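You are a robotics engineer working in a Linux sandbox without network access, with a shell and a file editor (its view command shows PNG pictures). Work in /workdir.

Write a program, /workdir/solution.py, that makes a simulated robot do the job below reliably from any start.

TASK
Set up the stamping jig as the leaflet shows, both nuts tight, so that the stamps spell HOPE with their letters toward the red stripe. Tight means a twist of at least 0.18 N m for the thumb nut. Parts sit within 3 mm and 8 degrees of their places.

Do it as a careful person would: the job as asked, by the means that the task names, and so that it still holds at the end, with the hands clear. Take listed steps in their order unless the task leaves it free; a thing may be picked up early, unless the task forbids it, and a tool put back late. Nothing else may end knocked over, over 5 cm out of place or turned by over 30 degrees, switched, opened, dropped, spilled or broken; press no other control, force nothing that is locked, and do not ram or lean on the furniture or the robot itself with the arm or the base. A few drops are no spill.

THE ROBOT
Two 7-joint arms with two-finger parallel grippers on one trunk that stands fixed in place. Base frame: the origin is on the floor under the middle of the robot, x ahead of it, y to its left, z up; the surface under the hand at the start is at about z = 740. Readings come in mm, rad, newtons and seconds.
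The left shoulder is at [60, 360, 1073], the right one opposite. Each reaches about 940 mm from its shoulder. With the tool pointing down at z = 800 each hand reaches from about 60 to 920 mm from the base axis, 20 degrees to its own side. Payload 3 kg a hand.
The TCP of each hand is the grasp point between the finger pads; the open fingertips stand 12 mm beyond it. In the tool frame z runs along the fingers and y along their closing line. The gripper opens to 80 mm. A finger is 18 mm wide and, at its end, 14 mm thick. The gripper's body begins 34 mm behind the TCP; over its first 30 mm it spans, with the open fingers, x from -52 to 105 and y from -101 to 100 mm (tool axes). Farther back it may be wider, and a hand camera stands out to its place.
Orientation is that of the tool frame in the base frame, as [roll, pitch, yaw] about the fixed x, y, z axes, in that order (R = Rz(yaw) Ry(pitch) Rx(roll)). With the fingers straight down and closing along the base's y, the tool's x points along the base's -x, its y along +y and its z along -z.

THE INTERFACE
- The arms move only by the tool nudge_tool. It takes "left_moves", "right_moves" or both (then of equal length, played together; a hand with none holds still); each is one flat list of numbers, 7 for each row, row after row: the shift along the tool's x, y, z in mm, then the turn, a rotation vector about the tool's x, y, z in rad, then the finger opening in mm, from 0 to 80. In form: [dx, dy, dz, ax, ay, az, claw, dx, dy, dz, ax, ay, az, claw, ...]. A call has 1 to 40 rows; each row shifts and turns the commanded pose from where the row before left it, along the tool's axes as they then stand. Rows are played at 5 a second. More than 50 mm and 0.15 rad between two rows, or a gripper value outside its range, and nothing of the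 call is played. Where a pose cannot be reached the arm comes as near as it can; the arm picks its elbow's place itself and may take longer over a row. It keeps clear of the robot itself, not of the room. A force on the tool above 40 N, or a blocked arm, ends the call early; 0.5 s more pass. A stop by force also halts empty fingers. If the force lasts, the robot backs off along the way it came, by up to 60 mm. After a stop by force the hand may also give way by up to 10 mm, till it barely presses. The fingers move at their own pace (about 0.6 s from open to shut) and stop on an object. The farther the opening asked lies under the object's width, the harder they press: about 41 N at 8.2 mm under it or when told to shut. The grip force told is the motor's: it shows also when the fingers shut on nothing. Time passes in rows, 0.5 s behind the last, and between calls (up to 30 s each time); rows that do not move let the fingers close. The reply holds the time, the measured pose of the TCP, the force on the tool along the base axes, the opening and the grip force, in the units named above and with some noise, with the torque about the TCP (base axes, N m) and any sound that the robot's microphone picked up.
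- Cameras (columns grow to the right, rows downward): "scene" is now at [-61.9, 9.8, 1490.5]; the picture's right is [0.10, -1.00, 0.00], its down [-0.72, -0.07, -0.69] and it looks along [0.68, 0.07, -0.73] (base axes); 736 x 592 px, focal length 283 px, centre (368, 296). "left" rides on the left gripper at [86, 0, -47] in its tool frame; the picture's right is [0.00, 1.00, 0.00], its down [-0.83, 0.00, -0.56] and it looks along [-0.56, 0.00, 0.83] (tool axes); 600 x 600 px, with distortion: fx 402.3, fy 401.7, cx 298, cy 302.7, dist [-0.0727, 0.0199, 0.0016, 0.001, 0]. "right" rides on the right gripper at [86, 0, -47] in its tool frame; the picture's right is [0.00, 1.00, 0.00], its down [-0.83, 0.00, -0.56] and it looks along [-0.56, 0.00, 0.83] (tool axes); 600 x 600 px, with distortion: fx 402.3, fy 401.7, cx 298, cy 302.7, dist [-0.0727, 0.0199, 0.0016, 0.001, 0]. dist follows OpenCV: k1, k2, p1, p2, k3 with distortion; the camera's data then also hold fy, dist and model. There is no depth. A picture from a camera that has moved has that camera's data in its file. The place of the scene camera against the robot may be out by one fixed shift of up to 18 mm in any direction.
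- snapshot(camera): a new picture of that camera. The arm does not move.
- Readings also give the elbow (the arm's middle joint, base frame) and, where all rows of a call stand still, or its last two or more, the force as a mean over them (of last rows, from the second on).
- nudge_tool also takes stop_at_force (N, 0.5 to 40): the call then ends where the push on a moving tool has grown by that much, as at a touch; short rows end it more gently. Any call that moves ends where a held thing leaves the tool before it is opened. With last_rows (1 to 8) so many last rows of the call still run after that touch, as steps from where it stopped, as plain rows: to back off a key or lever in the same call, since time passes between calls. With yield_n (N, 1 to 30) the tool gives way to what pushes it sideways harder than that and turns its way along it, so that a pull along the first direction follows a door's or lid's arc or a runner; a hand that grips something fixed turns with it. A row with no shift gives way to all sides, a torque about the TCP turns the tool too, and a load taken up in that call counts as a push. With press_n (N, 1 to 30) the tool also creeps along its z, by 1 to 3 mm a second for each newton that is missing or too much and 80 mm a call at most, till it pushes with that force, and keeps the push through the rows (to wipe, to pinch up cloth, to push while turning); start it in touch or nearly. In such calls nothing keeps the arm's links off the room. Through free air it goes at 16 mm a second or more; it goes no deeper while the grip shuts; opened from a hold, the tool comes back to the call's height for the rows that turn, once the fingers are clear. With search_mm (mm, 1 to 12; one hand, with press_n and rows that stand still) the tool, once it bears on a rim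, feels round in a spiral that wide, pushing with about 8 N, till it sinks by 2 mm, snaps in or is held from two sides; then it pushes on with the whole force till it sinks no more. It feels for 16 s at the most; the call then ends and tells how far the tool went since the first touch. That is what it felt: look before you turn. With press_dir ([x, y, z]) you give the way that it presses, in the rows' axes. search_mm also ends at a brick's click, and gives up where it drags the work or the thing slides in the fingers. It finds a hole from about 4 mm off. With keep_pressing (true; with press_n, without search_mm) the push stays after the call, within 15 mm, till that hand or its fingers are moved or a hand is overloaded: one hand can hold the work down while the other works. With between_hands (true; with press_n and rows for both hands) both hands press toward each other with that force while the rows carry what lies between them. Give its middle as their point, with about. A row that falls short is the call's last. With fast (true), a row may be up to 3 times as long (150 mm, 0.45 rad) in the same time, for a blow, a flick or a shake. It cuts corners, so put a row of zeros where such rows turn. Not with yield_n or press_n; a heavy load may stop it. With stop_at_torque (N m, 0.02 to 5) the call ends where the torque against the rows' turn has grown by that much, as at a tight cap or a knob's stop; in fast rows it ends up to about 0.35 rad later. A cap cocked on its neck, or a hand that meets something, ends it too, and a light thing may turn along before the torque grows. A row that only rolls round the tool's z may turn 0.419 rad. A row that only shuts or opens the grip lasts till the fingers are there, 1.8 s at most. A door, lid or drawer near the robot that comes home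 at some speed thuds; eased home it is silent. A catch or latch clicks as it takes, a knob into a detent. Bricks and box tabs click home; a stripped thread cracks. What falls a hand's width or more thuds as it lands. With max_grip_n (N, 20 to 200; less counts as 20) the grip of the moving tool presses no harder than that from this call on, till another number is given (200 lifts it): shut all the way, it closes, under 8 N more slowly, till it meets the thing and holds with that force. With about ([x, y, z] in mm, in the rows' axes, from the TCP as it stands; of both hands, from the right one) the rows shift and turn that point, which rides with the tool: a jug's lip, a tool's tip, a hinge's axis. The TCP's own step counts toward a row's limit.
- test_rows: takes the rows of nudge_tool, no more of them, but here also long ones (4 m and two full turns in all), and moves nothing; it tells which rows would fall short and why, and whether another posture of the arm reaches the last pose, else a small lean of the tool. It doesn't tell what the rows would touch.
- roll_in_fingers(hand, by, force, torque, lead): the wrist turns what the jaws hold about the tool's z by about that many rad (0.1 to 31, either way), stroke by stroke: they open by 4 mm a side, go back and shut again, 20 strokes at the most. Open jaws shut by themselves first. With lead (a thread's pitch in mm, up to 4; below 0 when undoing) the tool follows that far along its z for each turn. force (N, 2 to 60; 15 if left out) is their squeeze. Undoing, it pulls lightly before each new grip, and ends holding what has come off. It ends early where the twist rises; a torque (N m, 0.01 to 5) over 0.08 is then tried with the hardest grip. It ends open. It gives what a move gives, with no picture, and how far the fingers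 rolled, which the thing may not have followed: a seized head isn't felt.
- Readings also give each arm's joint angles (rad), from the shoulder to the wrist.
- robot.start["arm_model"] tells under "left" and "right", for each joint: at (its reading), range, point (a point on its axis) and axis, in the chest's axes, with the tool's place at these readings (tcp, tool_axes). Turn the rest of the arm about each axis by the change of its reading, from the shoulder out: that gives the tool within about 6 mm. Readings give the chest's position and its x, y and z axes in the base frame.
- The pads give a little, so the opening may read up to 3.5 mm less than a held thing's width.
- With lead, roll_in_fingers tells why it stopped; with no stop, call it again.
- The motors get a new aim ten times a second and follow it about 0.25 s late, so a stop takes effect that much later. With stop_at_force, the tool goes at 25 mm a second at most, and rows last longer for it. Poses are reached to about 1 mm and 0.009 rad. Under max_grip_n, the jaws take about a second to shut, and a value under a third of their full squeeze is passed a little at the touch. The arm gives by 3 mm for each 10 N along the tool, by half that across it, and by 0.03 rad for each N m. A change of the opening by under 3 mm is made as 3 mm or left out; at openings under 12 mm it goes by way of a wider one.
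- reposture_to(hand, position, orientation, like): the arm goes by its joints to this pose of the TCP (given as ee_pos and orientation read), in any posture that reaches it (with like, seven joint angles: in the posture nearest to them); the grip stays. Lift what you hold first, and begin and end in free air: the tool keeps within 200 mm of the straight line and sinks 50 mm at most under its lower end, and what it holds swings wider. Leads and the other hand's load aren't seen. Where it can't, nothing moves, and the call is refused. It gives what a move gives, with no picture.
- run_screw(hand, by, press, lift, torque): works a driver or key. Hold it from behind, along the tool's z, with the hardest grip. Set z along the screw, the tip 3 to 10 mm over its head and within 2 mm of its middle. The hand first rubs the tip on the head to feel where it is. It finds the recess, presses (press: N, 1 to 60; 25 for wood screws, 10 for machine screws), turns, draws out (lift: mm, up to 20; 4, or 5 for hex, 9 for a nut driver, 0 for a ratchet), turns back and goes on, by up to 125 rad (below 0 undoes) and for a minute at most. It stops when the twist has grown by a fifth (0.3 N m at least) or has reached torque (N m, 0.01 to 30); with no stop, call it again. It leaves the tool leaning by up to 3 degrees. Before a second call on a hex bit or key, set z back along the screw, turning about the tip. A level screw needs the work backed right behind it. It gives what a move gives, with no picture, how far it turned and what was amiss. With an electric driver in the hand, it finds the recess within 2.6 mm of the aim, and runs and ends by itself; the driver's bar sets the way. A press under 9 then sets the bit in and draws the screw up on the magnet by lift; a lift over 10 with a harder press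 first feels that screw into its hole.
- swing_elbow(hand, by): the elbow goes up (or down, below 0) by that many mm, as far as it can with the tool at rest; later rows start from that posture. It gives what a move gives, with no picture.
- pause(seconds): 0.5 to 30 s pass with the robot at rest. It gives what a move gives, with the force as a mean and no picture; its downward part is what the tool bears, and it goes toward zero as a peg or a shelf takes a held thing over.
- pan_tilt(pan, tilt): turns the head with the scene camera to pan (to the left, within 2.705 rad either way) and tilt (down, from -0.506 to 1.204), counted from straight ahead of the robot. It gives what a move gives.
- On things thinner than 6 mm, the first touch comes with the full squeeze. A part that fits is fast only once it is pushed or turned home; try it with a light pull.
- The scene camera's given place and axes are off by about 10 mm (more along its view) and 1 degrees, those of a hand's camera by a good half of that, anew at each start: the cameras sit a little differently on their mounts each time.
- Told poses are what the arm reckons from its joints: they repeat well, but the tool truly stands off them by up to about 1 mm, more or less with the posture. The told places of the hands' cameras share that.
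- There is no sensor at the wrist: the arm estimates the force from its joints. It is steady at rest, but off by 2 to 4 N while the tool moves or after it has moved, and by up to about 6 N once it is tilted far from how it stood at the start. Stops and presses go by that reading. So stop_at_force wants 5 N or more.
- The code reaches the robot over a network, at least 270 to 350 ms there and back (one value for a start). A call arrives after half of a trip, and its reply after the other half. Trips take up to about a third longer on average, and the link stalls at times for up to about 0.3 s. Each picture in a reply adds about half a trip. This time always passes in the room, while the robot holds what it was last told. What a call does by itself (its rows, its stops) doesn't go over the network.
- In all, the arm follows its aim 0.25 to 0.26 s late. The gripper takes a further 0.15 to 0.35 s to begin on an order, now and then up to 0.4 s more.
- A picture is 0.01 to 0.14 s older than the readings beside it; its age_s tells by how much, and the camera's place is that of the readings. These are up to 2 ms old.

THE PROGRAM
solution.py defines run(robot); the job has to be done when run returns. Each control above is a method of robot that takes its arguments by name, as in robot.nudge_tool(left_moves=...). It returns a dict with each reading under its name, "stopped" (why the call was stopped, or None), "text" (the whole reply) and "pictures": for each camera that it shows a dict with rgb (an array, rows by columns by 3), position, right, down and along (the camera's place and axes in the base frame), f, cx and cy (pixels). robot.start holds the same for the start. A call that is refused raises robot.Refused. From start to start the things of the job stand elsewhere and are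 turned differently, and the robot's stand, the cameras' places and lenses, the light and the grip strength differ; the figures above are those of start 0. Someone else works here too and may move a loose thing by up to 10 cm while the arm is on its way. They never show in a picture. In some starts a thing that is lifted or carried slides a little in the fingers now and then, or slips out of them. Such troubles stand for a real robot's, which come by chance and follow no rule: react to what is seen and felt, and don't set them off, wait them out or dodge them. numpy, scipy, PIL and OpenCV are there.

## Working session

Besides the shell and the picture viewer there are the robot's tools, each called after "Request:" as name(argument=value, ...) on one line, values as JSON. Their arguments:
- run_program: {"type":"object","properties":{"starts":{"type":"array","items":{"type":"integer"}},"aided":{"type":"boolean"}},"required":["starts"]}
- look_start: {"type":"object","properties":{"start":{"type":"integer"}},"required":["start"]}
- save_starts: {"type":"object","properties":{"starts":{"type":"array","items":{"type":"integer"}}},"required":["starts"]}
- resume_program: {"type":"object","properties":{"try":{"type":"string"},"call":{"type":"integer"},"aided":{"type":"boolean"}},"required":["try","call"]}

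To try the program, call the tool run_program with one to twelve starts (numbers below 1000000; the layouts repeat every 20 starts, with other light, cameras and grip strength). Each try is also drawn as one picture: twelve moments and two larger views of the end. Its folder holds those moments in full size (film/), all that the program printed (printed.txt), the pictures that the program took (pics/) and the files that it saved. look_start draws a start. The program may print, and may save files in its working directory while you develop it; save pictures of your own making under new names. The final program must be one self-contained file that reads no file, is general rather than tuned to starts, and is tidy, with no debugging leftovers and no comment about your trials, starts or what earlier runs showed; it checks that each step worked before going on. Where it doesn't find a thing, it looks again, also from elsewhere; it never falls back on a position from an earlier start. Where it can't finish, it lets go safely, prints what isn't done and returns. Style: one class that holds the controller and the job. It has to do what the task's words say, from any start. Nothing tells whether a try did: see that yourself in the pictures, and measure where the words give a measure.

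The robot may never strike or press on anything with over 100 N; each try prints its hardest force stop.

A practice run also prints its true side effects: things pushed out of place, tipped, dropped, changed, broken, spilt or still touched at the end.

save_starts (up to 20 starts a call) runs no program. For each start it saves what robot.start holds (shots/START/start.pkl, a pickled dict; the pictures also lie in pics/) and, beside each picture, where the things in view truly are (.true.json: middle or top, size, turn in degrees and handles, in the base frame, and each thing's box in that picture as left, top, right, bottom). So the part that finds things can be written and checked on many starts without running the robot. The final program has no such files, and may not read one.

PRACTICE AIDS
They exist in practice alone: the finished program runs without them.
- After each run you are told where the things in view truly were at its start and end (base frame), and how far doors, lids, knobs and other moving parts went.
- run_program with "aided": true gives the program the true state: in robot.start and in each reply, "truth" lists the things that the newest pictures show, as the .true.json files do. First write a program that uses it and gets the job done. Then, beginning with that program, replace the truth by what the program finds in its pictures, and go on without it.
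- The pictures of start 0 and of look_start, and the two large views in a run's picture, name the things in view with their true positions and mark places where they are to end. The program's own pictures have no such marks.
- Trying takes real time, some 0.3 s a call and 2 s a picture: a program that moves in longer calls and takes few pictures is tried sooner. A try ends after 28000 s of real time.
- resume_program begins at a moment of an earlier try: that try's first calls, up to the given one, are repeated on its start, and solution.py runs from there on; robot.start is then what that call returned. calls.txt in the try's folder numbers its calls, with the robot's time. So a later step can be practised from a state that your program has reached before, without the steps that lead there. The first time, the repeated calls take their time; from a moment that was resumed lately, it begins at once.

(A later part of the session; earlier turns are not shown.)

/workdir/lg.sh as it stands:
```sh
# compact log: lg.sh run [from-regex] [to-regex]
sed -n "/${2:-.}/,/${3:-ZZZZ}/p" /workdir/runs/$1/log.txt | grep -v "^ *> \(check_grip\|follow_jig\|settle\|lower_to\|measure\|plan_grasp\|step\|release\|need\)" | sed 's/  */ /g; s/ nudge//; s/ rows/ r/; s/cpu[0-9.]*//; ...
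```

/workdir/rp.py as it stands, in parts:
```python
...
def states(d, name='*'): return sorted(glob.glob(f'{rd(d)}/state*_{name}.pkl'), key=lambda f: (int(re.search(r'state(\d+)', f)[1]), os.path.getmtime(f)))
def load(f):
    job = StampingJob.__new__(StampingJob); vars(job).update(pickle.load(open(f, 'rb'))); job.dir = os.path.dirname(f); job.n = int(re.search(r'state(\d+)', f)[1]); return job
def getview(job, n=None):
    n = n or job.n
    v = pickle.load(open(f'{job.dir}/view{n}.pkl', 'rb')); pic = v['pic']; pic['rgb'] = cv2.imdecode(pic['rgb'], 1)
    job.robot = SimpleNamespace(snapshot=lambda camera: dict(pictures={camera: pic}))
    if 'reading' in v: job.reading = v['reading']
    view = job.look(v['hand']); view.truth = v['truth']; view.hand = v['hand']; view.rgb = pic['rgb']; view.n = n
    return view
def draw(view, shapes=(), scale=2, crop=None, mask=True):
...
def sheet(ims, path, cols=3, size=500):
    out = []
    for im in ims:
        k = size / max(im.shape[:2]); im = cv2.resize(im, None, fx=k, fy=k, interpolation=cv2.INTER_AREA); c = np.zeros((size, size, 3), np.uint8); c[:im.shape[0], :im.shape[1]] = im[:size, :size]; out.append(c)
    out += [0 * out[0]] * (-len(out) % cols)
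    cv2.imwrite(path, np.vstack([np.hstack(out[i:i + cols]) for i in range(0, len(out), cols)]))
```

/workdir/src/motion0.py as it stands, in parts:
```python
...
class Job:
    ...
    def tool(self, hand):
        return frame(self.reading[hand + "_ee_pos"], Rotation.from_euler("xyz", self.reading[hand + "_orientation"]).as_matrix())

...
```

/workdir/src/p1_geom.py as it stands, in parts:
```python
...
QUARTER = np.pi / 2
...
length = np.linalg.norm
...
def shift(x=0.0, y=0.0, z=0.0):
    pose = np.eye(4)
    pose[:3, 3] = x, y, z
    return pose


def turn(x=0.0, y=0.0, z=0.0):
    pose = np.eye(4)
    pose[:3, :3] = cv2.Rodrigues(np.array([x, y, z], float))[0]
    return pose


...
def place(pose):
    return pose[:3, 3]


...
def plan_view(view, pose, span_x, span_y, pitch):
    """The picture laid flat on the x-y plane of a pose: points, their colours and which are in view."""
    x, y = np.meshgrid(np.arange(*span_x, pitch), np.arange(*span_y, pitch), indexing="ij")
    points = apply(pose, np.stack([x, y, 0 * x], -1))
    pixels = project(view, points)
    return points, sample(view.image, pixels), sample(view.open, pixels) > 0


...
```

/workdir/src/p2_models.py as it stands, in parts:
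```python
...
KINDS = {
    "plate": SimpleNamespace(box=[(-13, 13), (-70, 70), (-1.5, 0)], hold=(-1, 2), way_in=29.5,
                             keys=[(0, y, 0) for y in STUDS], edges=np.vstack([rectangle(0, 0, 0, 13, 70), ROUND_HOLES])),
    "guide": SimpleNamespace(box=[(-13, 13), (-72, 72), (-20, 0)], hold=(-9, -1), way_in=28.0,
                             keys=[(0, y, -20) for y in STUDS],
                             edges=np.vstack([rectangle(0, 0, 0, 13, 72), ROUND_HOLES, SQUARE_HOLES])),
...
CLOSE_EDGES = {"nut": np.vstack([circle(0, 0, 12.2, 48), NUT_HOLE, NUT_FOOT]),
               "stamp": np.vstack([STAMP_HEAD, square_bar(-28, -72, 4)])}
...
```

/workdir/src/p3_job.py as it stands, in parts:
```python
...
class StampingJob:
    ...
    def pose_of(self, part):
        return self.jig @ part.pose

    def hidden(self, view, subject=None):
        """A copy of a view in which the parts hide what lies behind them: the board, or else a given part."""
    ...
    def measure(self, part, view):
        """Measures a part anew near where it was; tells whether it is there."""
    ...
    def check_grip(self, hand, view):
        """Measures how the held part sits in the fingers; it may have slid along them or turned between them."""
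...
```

```bash
cd /workdir && for s in 3 7; do grep -h "FAST\|roll_\|TRUTH" runs/013_start$s/log.txt | sed 's/  */ /g; s/{.hand[^}]*}//; s/F\[[^]]*\]//; s/, /,/g; s/rows0//' | cut -c1-170; done;  W=200 sh lg.sh 013_start3 "> mount_stamp" | grep -v "^ #.* r r[23] " | sed 's/T\[[^]]*\]//' | head -48
```

```text
FAST True -0.1443414763908777
 #115 t280.3 roll_ r   p[637.1,-9.4,815.8]  T[0.11,-0.01,-0.06] w38.8/0.0 q7 2.07 {'fingers rolled': 16.581,'strokes': 6}
TRUTH [([560.0,175.0,756.0],-107.0,0),([637.0,-10.0,808.0],-113.0,0)]
 #117 t342.6 roll_ r   p[637.3,-9.3,813.0]  T[-0.11,-0.03,-0.05] w38.8/0.0 q7 1.932 {'fingers rolled': 15.533,'strokes': 6}
TRUTH [([560.0,175.0,756.0],-107.0,0),([637.0,-10.0,806.0],77.0,0)]
 #119 t380.1 roll_ r   p[637.5,-10.2,812.9]  T[0.15,-0.09,-0.01] w38.8/0.0 q7 0.62 the twist at the wrist rose to the torque asked for {'fingers rolled': 4.73,'strokes': 
TRUTH [([560.0,175.0,756.0],-107.0,0),([637.0,-11.0,805.0],-108.0,0)]
FAST True 0.22537154006079163
 #151 t487.4 roll_ r   p[637.1,110.5,816.3]  T[-0.01,-0.21,-0.12] w38.8/0.0 q7 1.777 {'fingers rolled': 16.057,'strokes': 6}
TRUTH [([638.0,110.0,808.0],-83.0,0),([638.0,-10.0,805.0],-108.0,0)]
 #153 t549.5 roll_ r   p[637.3,110.0,813.6]  T[-0.09,-0.14,-0.2] w38.8/0.1 q7 1.796 {'fingers rolled': 15.708,'strokes': 6}
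TRUTH [([638.0,110.0,806.0],97.0,0),([638.0,-10.0,805.0],-108.0,0)]
 #155 t592.4 roll_ r   p[637.1,110.1,812.5]  T[0.08,0.13,-0.07] w38.8/0.0 q7 -1.539 the twist at the wrist rose to the torque asked for {'fingers rolled': 3.648,'strokes'
TRUTH [([638.0,110.0,805.0],-114.0,0),([638.0,-10.0,805.0],-108.0,0)]
FAST True -0.3771251013897654
 #111 t273.3 roll_ r   p[586.4,-9.7,822.7]  T[0.09,0.2,-0.13] w38.6/0.0 q7 2.072 {'fingers rolled': 16.581,'strokes': 6}
TRUTH [([528.0,-107.0,756.0],142.0,0),([586.0,-10.0,808.0],-142.0,0)]
 #113 t333.6 roll_ r   p[586.0,-10.1,821.7]  T[-0.11,0.14,-0.01] w38.4/0.0 q7 2.075 {'fingers rolled': 15.708,'strokes': 6}
TRUTH [([528.0,-107.0,756.0],142.0,0),([586.0,-10.0,806.0],38.0,0)]
 #115 t359.8 roll_ r   p[586.3,-10.4,821.4]  T[0.1,0.03,-0.15] w38.6/0.1 q7 1.566 it turns too hard,or the strokes slip,at about 0.29 N m {'fingers rolled': 2.443,'stroke
TRUTH [([528.0,-107.0,756.0],142.0,0),([586.0,-10.0,805.0],-132.0,0)]
FAST True -0.06944044353701884
 #205 t618.1 roll_ r   p[586.2,110.1,820.1]  T[0.06,0.3,0.05] w38.6/0.1 q7 1.986 {'fingers rolled': 19.373,'strokes': 7}
TRUTH [([586.0,110.0,808.0],-64.0,0),([586.0,-10.0,805.0],-132.0,0)]
 #207 t678.5 roll_ r   p[585.2,109.9,820.1]  T[-0.04,-0.01,0.01] w38.6/0.1 q7 1.976 {'fingers rolled': 15.708,'strokes': 6}
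TRUTH [([585.0,110.0,805.0],118.0,0),([586.0,-10.0,805.0],-131.0,0)]
 #209 t742.0 roll_ r   p[584.9,110.2,820.4]  T[0.0,0.12,0.03] w38.6/0.1 q7 -2.021 {'fingers rolled': 9.233,'strokes': 7}
TRUTH [([585.0,110.0,805.0],100.0,0),([586.0,-10.0,805.0],-131.0,0)]
 #211 t804.2 roll_ r   p[585.0,110.0,820.3]  T[-0.3,0.05,-0.11] w38.6/0.0 q7 1.908 {'fingers rolled': 16.93,'strokes': 6}
TRUTH [([585.0,110.0,805.0],97.0,0),([586.0,-10.0,805.0],-131.0,0)]
 #213 t843.2 roll_ r   p[585.3,110.1,820.1]  T[-0.03,0.33,-0.14] w38.6/0.0 q7 1.384 the twist at the wrist rose to the torque asked for {'fingers rolled': 5.707,'strokes'
TRUTH [([585.0,110.0,805.0],96.0,0),([586.0,-10.0,805.0],-131.0,0)]
 > mount_stamp(stampH<[ 64.9 -204.8 71.8] yaw-0.1>) #158
 > mount_part(stampH<[ 64.9 -204.8 71.8] yaw-0.1>,<[ 0. 30. 101.3]>,(right,left)) #158
 < plan_grasp (<[-0. -0. -6.] yaw90.0>,26.00,11.50) 
 > pick(right,stampH<[ 64.9 -204.8 71.8] yaw-0.1>,<[-0. -0. -6.] yaw90.0>,26.00) #158
 #159 t598.8 r r8 p[702.3,-155.2,860.4] F[-0.7,-1.0,-0.4]  w44.8/0.1 q7 -1.103 
 < measure True stampH<[ 64.6 -204.2 71.7] yaw-1.2> ERR[-0. 0.6 0.2] tilt0 yaw-90.0 
 #164 t606.1 r r6 saf p[701.6,-154.1,814.3] F[0.1,0.0,0.8]  w25.6/0.0 q7 -1.068 
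 < lower_to -0.86 
 #166 t610.2 r r6 p[701.8,-154.3,839.9] F[-1.2,-2.0,-1.5]  w12.0/28.3 q7 -1.077 
 < check_grip grip [-1.17 0.44 -5.81] pitch -2.9 roll -0.0 found 0.64 at <[ 64.7 -202.7 116.1] yaw-1.3 lean3.0> ERR[-0.1 0.2 -0.4] tilt0 yaw-91.0 
 > insert(right,<[ 0. 30. 101.3]>) #168
 #169 t616.1 r r12 p[636.6,78.8,876.6] F[-0.5,0.3,-1.1]  w12.0/27.9 q7 -0.784 
 < check_grip grip [-0.77 0.45 -5.71] pitch -0.4 roll 0.1 found 0.74 at <[ -0.4 30. 132.7] yaw-0.1 lean2.5> ERR[-0.4 2.2 -0.9] tilt3 yaw-90.0 
 < follow_jig <[637.1 50.5 749.9] yaw-0.1> 
 #173 t623.7 r r14 saf p[637.2,79.2,843.9] F[-1.6,-1.0,1.6]  w12.0/27.7 q7 -0.764 row 14 TOUCH
 < lower_to 0.91 
 < check_grip grip [-0.94 0.48 -5.77] pitch -1.3 roll 0.2 found 0.63 at <[ 0.5 30.5 99.7] yaw0.2 lean0.9> ERR[-0.5 1.4 -0.4] tilt1 yaw-90.0 
 < follow_jig <[637.3 50.4 750.7] yaw0.1> 
 < measure True stampH<[ -0.3 28.3 100.3] yaw0.5> ERR[-1. -0.2 1. ] tilt0 yaw-90.0 
 < need (stampO<[ 65.2 -124.5 71.3] yaw0.2>,stampE<[ 64.8 -165.1 71.6] yaw-1.0>,stampP<[ 64.4 -245. 71.7] yaw-0.1>) 
 > mount_stamp(stampO<[ 65.2 -124.5 71.3] yaw0.2>) #177
 > mount_part(stampO<[ 65.2 -124.5 71.3] yaw0.2>,<[ 0. 10. 101.3]>,(right,left)) #177
 < plan_grasp (<[-0. -0. -6.] yaw90.0>,26.00,11.50) 
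 > pick(right,stampO<[ 65.2 -124.5 71.3] yaw0.2>,<[-0. -0. -6.] yaw90.0>,26.00) #177
 #178 t630.9 r r7 p[702.0,-74.8,862.1] F[-0.9,-0.7,-0.1]  w22.0/0.0 q7 -0.998 
 < measure True stampO<[ 64.3 -125.3 70.5]> ERR[-0.2 0.3 0.2] tilt0 yaw-90.0 
 #183 t637.8 r r5 saf p[702.4,-75.4,815.0] F[-0.9,-1.3,-0.9]  w26.0/0.1 q7 -0.988 
 < lower_to -0.20 
 #185 t641.7 r r6 p[701.9,-75.0,840.7] F[0.3,-0.5,-0.4]  w11.6/27.9 q7 -0.993 
 < check_grip grip [-3.09 0.38 -4.53] pitch -3.9 roll -0.1 found 0.68 at <[ 64.4 -121.7 114.2] yaw0.1 lean3.9> ERR[-0.1 1.4 -1.1] tilt0 yaw-90.0 
 > insert(right,<[ 0. 10. 101.3]>) #187
 #188 t646.9 r r9 p[637.4,57.1,880.2] F[0.8,-0.3,-0.8]  w11.6/28.0 q7 -0.822 
 < check_grip grip [-4.17 0.38 -3.95] pitch -4.7 roll -0.4 found 0.79 at <[ 0.6 10.7 133.4] yaw-0.2 lean0.9> ERR[-0.4 1.8 -1.9] tilt4 yaw-90.0 
 < follow_jig <[637.8 50.1 751.6] yaw0.2> 
 #193 t654.2 r r14 saf p[638.5,56.5,864.3] F[-0.9,1.1,0.9]  w11.6/28.1 q7 -0.826 row 8 TOUCH
 #194 t655.7 r r10 saf p[638.5,56.4,864.3] F[-0.9,1.2,0.8]  w11.6/27.9 q7 -0.826 row 3 TOUCH
 < lower_to 18.12 
 < check_grip grip [-4.72 0.36 -3.81] pitch -5.9 roll -0.5 found 0.72 at <[ 0.9 11.3 116.7] yaw-0.1 lean1.1> ERR[-0.5 1.8 -1.6] tilt5 yaw-90.0 
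 #196 t658.8 r r4 p[638.6,56.2,879.5] F[0.2,-1.2,-1.0]  w11.6/28.0 q7 -0.829 
 < check_grip grip [-4.31 0.36 -3.89] pitch -4.8 roll -0.6 found 0.73 at <[ 0.8 10.2 130.7] yaw-0.1 lean1.1> ERR[-0.6 1. -1.7] tilt6 yaw-90.0 
 < follow_jig <[637.9 50. 752.2] yaw0.2> 
 #205 t671.4 r r14 saf p[638.2,56.1,864.5] F[0.6,-2.0,-0.1]  w11.6/28.1 q7 -0.826 row 8 TOUCH
 #206 t672.9 r r9 saf p[638.2,56.1,864.5] F[0.5,-1.8,0.0]  w11.6/27.5 q7 -0.827 row 3 TOUCH
 < lower_to 17.72 
 < check_grip grip [-4.46 0.37 -3.91] pitch -5.4 roll -0.6 found 0.73 at <[ 0.5 10.8 116.3] yaw0.0 lean0.6> ERR[-0.7 1.4 -1.5] tilt5 yaw-90.0 
 #208 t675.8 r r4 p[638.4,55.8,879.4] F[-0.4,-1.4,-1.4]  w11.6/27.7 q7 -0.831 
 < check_grip grip [-3.82 0.37 -4.07] pitch -4.2 roll -0.6 found 0.78 at <[ 0.6 9.6 131.1] yaw0.0 lean1.2> ERR[-0.6 1.3 -1.7] tilt5 yaw-90.0 
 < follow_jig <[638.1 50. 752.4] yaw0.2> 
```

```bash
cd /workdir && cat > t6.py <<'E'
from rp import *
ims=[]
for d,ns in [('013_start3',(168,187,189)),('013_start7',(0,))]:
    for f in states(d,'check_grip'):
        job=load(f)
        if job.held.kind!='stamp' or (job.n not in ns and ns!=(0,)) or len(ims)>5: continue
        v=getview(job); g=job.held.grip; job.check_grip(v.hand,v)
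        v.rgb=(255*(v.rgb/255)**.7).astype(np.uint8)
        im=draw(v,[(CLOSE_EDGES['stamp'],v.tool@g),(CLOSE_EDGES['stamp'],v.tool@job.held.grip)],3,crop=35,mask=False); ims.append(im)
h=max(i.shape[0] for i in ims)
cv2.imwrite('v/a.png',np.hstack([np.pad(i,((0,h-i.shape[0]),(0,4),(0,0))) for i in ims[:4]]))
E
python t6.py
```

```text
(no output)
```

View /workdir/v/a.png

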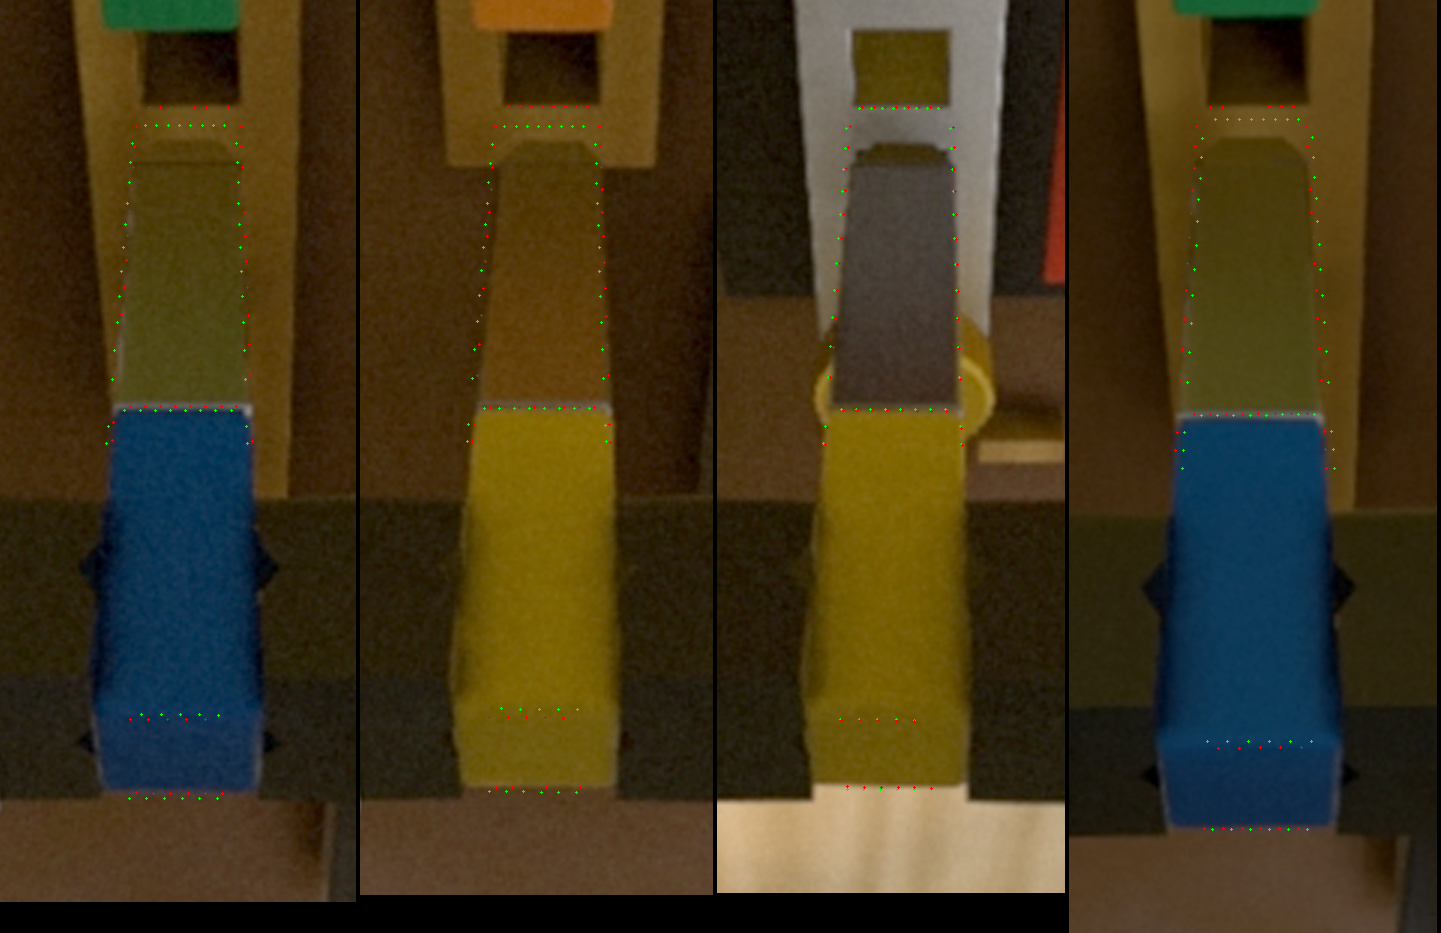

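```bash
cd /workdir && cat > t7.py <<'E'
from rp import *
ims=[]
for d,ns in [('013_start3',(168,187,189)),('013_start7',(0,))]:
    for f in states(d,'check_grip'):
        job=load(f)
        if job.held.kind!='stamp' or (job.n not in ns and ns!=(0,)) or len(ims)>5: continue
        if job.held.found==0 or job.n!=189 and ns!=(0,): g=job.held.grip
        v=getview(job)
        P=v.tool@g@shift(0,-6,0)@turn(x=QUARTER)@turn(z=-QUARTER)
        p,col,seen=plan_view(v,P,(-16,80),(-10,10),1/10)
        im=np.ascontiguousarray((255*(col[:,:,::-1]/255)**.65).astype(np.uint8))
        for k in range(-16,80,2): cv2.line(im,(0,(k+16)*10),(22 if k%10==0 else 8,(k+16)*10),(0,255,0))
        for k in range(-10,10): cv2.line(im,((k+10)*10,0),((k+10)*10,20 if k%6==0 else 8),(0,255,0))
        ims.append(im); print(place(g))
cv2.imwrite('v/a.png',np.hstack(ims))
E
python t7.py
```

```text
[ 0.22  0.   -6.56]
[-0.56  0.   -5.7 ]
[-0.56  0.   -5.7 ]
[ 0.48  0.   -6.07]
[ 0.48  0.   -6.07]
[ 0.48  0.   -6.07]
```

View /workdir/v/a.png

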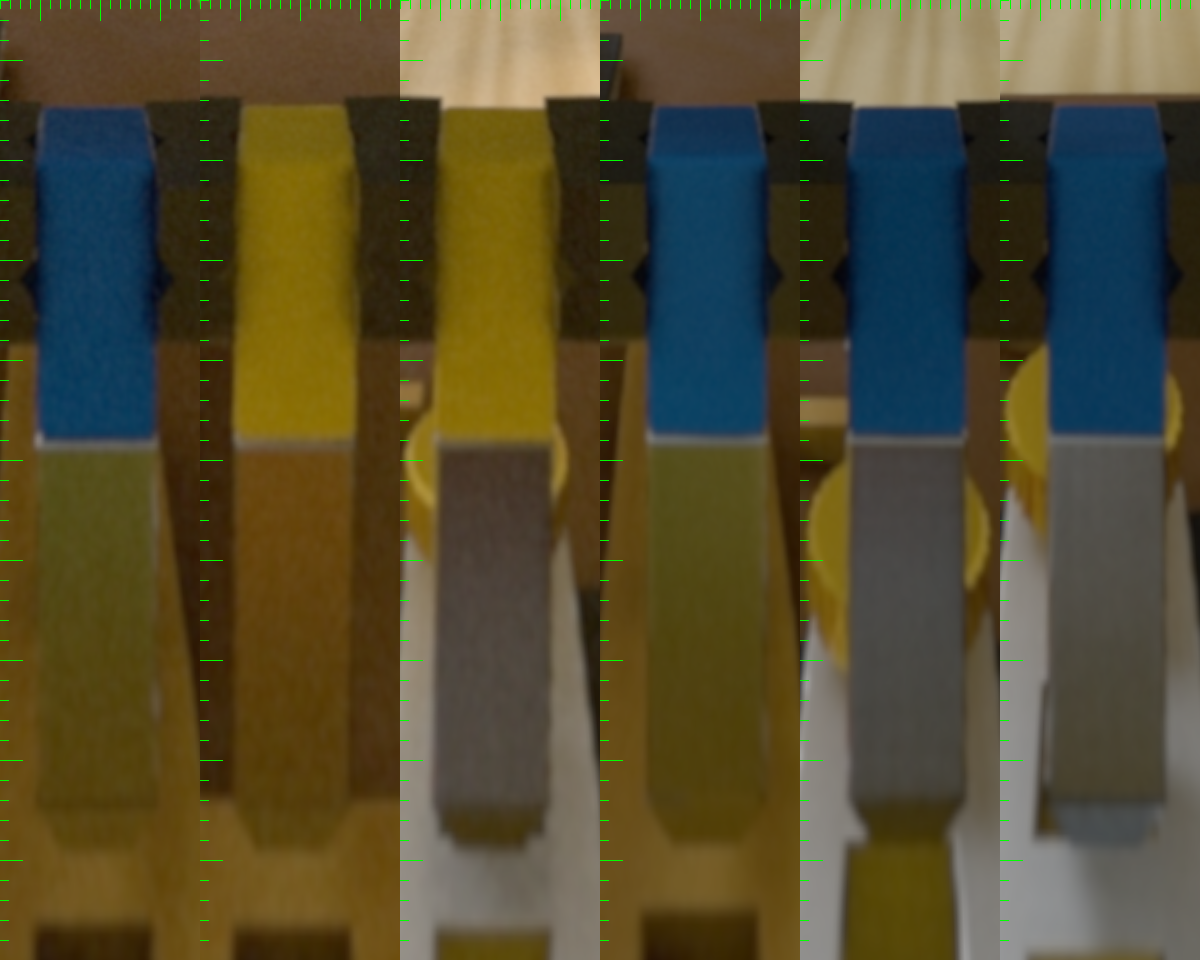

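```bash
cd /workdir && grep -h "< measure\|! " runs/013_start7/log.txt | sed 's/  */ /g; s/cpu.*//' | cut -c1-150 | head -34; grep -h "< measure.*nut" runs/013_start[13]/log.txt | sed 's/  */ /g'; cat > t6.py <<'E'
from rp import *
ims=[]
d='013_start7'
fs=states(d,'measure')
job=load(fs[0]); v=getview(job); ims.append(draw(v,[(KINDS['stamp'].edges,job.pose_of(p)) for p in job.parts],crop=20))
job=load(fs[-1]); v=getview(job); P=[p for p in job.parts if p.kind=='stamp' and p.letter==1][0]; ims.append(draw(job.hidden(v,P),[(KINDS['stamp'].edges,job.pose_of(P))],4,crop=60))
for f in states('013_start1','measure'):
    job=load(f); v=getview(job)
    P=min(job.parts,key=lambda p:length(place(job.pose_of(p))-place(v.tool)+(0,0,45)))
    if P.kind=='nut':
        g=job.pose_of(P); job.measure(P,v); ims.append(draw(job.hidden(v,P),[(KINDS['nut'].edges,g),(KINDS['nut'].edges,job.pose_of(P))],6,crop=20)); break
sheet(ims,'v/a.png',3,600)
E
python t6.py
```

```text
 < measure False stamp<[ 65. -125. 72.] yaw-0.0 lean0.0> ERR[ 0. 0.2 -0.3] tilt0 yaw-90.0 
 ! read_stamps: a stamp is not in the rack
 ! prepare: a stamp is not in the rack
! step: a stamp is not in the rack
 < measure False stamp<[ 65. -125. 72.] yaw-0.0 lean0.0> ERR[ 0. 0.2 -0.3] tilt0 yaw-90.0 
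 ! read_stamps: a stamp is not in the rack
 ! prepare: a stamp is not in the rack
! step: a stamp is not in the rack
 < measure True stamp<[ 65.1 -125. 71.7] yaw0.5 lean0.0> ERR[ 0.2 0.2 -0.6] tilt0 yaw-90.0 
 < measure True stamp<[ 65. -165.3 71.9] yaw1.5 lean0.0> ERR[ 0.1 -0.2 -0.4] tilt0 yaw-90.0 
 < measure True stamp<[ 64.3 -205.1 71.9] yaw2.3 lean0.0> ERR[-0.5 0. -0.4] tilt0 yaw-90.0 
 < measure True stamp<[ 65.3 -246. 71.1] yaw0.5 lean0.0> ERR[ 0.7 -0.8 -1.2] tilt0 yaw-90.0 
 < measure True plate<[-24.7 190.2 11.4] yaw-0.0 lean0.0> ERR[ 0.1 0.5 -0.6] tilt0 yaw-90.0 
 < measure True plate<[ 0.2 -0.2 29.1] yaw0.1 lean0.0> ERR[ 0.6 0.2 -0.5] tilt0 yaw-90.0 
 < measure True guide<[ 44.7 190.3 19.8] yaw0.0 lean0.0> ERR[ 0.1 0.7 -0.1] tilt0 yaw-90.0 
 < measure True guide<[ 0.8 0.8 49.4] yaw0.0 lean0.0> ERR[-0. 0. 0.5] tilt0 yaw-90.0 
 < measure True nut<[ 23.8 -239.1 14.1] yaw0.1 lean0.0> ERR[0.1 0.1 0.2] tilt0 yaw-31.0 
 < measure True nut<[ -59.1 -158.3 14.2] yaw-0.1 lean0.0> ERR[-0.1 -1. 0.5] tilt0 yaw142.0 
 ! lose: the nut slipped out of the fingers
 ! check_grip: the nut slipped out of the fingers
 ! pick: the nut slipped out of the fingers
 ! mount_nut: the nut slipped out of the fingers
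! step: the nut slipped out of the fingers
 < measure False nut<[ 23.7 -160.2 13.8] yaw-0.0 lean0.0> ERR[-0.3 -0.6 0.1] tilt0 yaw131.0 
 ! pick: the nut is not where it was
 ! mount_nut: the nut is not where it was
! step: the nut is not where it was
 < measure True nut<[ 23.4 -160.1 13.4] yaw0.0 lean0.0> ERR[-0.6 -0.6 -0.4] tilt0 yaw131.0 
 < measure True nut<[ -58.3 -185.7 13.1] yaw-0.0 lean0.0> ERR[-0.2 -0.3 -0.6] tilt0 yaw105.0 
 < measure True stampH<[ 64.9 -204.8 71.8] yaw-0.5 lean0.0> ERR[ 0.3 -0.2 -0.2] tilt0 yaw-90.0 
 < measure True stampH<[ -1.4 30.9 101.1] yaw-0.3 lean0.0> ERR[-0.5 0.5 0. ] tilt0 yaw-90.0 
 < measure True stampO<[ 65. -124.5 71.3] yaw-0.0 lean0.0> ERR[ 0.2 0.3 -0.8] tilt0 yaw-90.0 
 < measure True stampO<[ -3.4 0.5 101.3] yaw-0.6 lean5.2> ERR[ -5.9 -10.2 0.2] tilt0 yaw-90.0 
 ! mount_part: the stamp has not stayed in its seat
 < measure True nut<[ 13.7 -215.3 14.5] yaw-0.0 lean0.0> ERR[ 1.5 0.6 -0. ] tilt0 yaw28.0 cpu0.1
 < measure True nut<[ -41.7 -186.7 14.8] yaw0.0 lean0.0> ERR[-0.6 0.6 0.2] tilt0 yaw-144.0 cpu0.1
 < measure True nut<[-76.2 123.9 14.9] yaw-0.0 lean0.0> ERR[-0.4 -0.3 0.6] tilt0 yaw-107.0 cpu0.1
```

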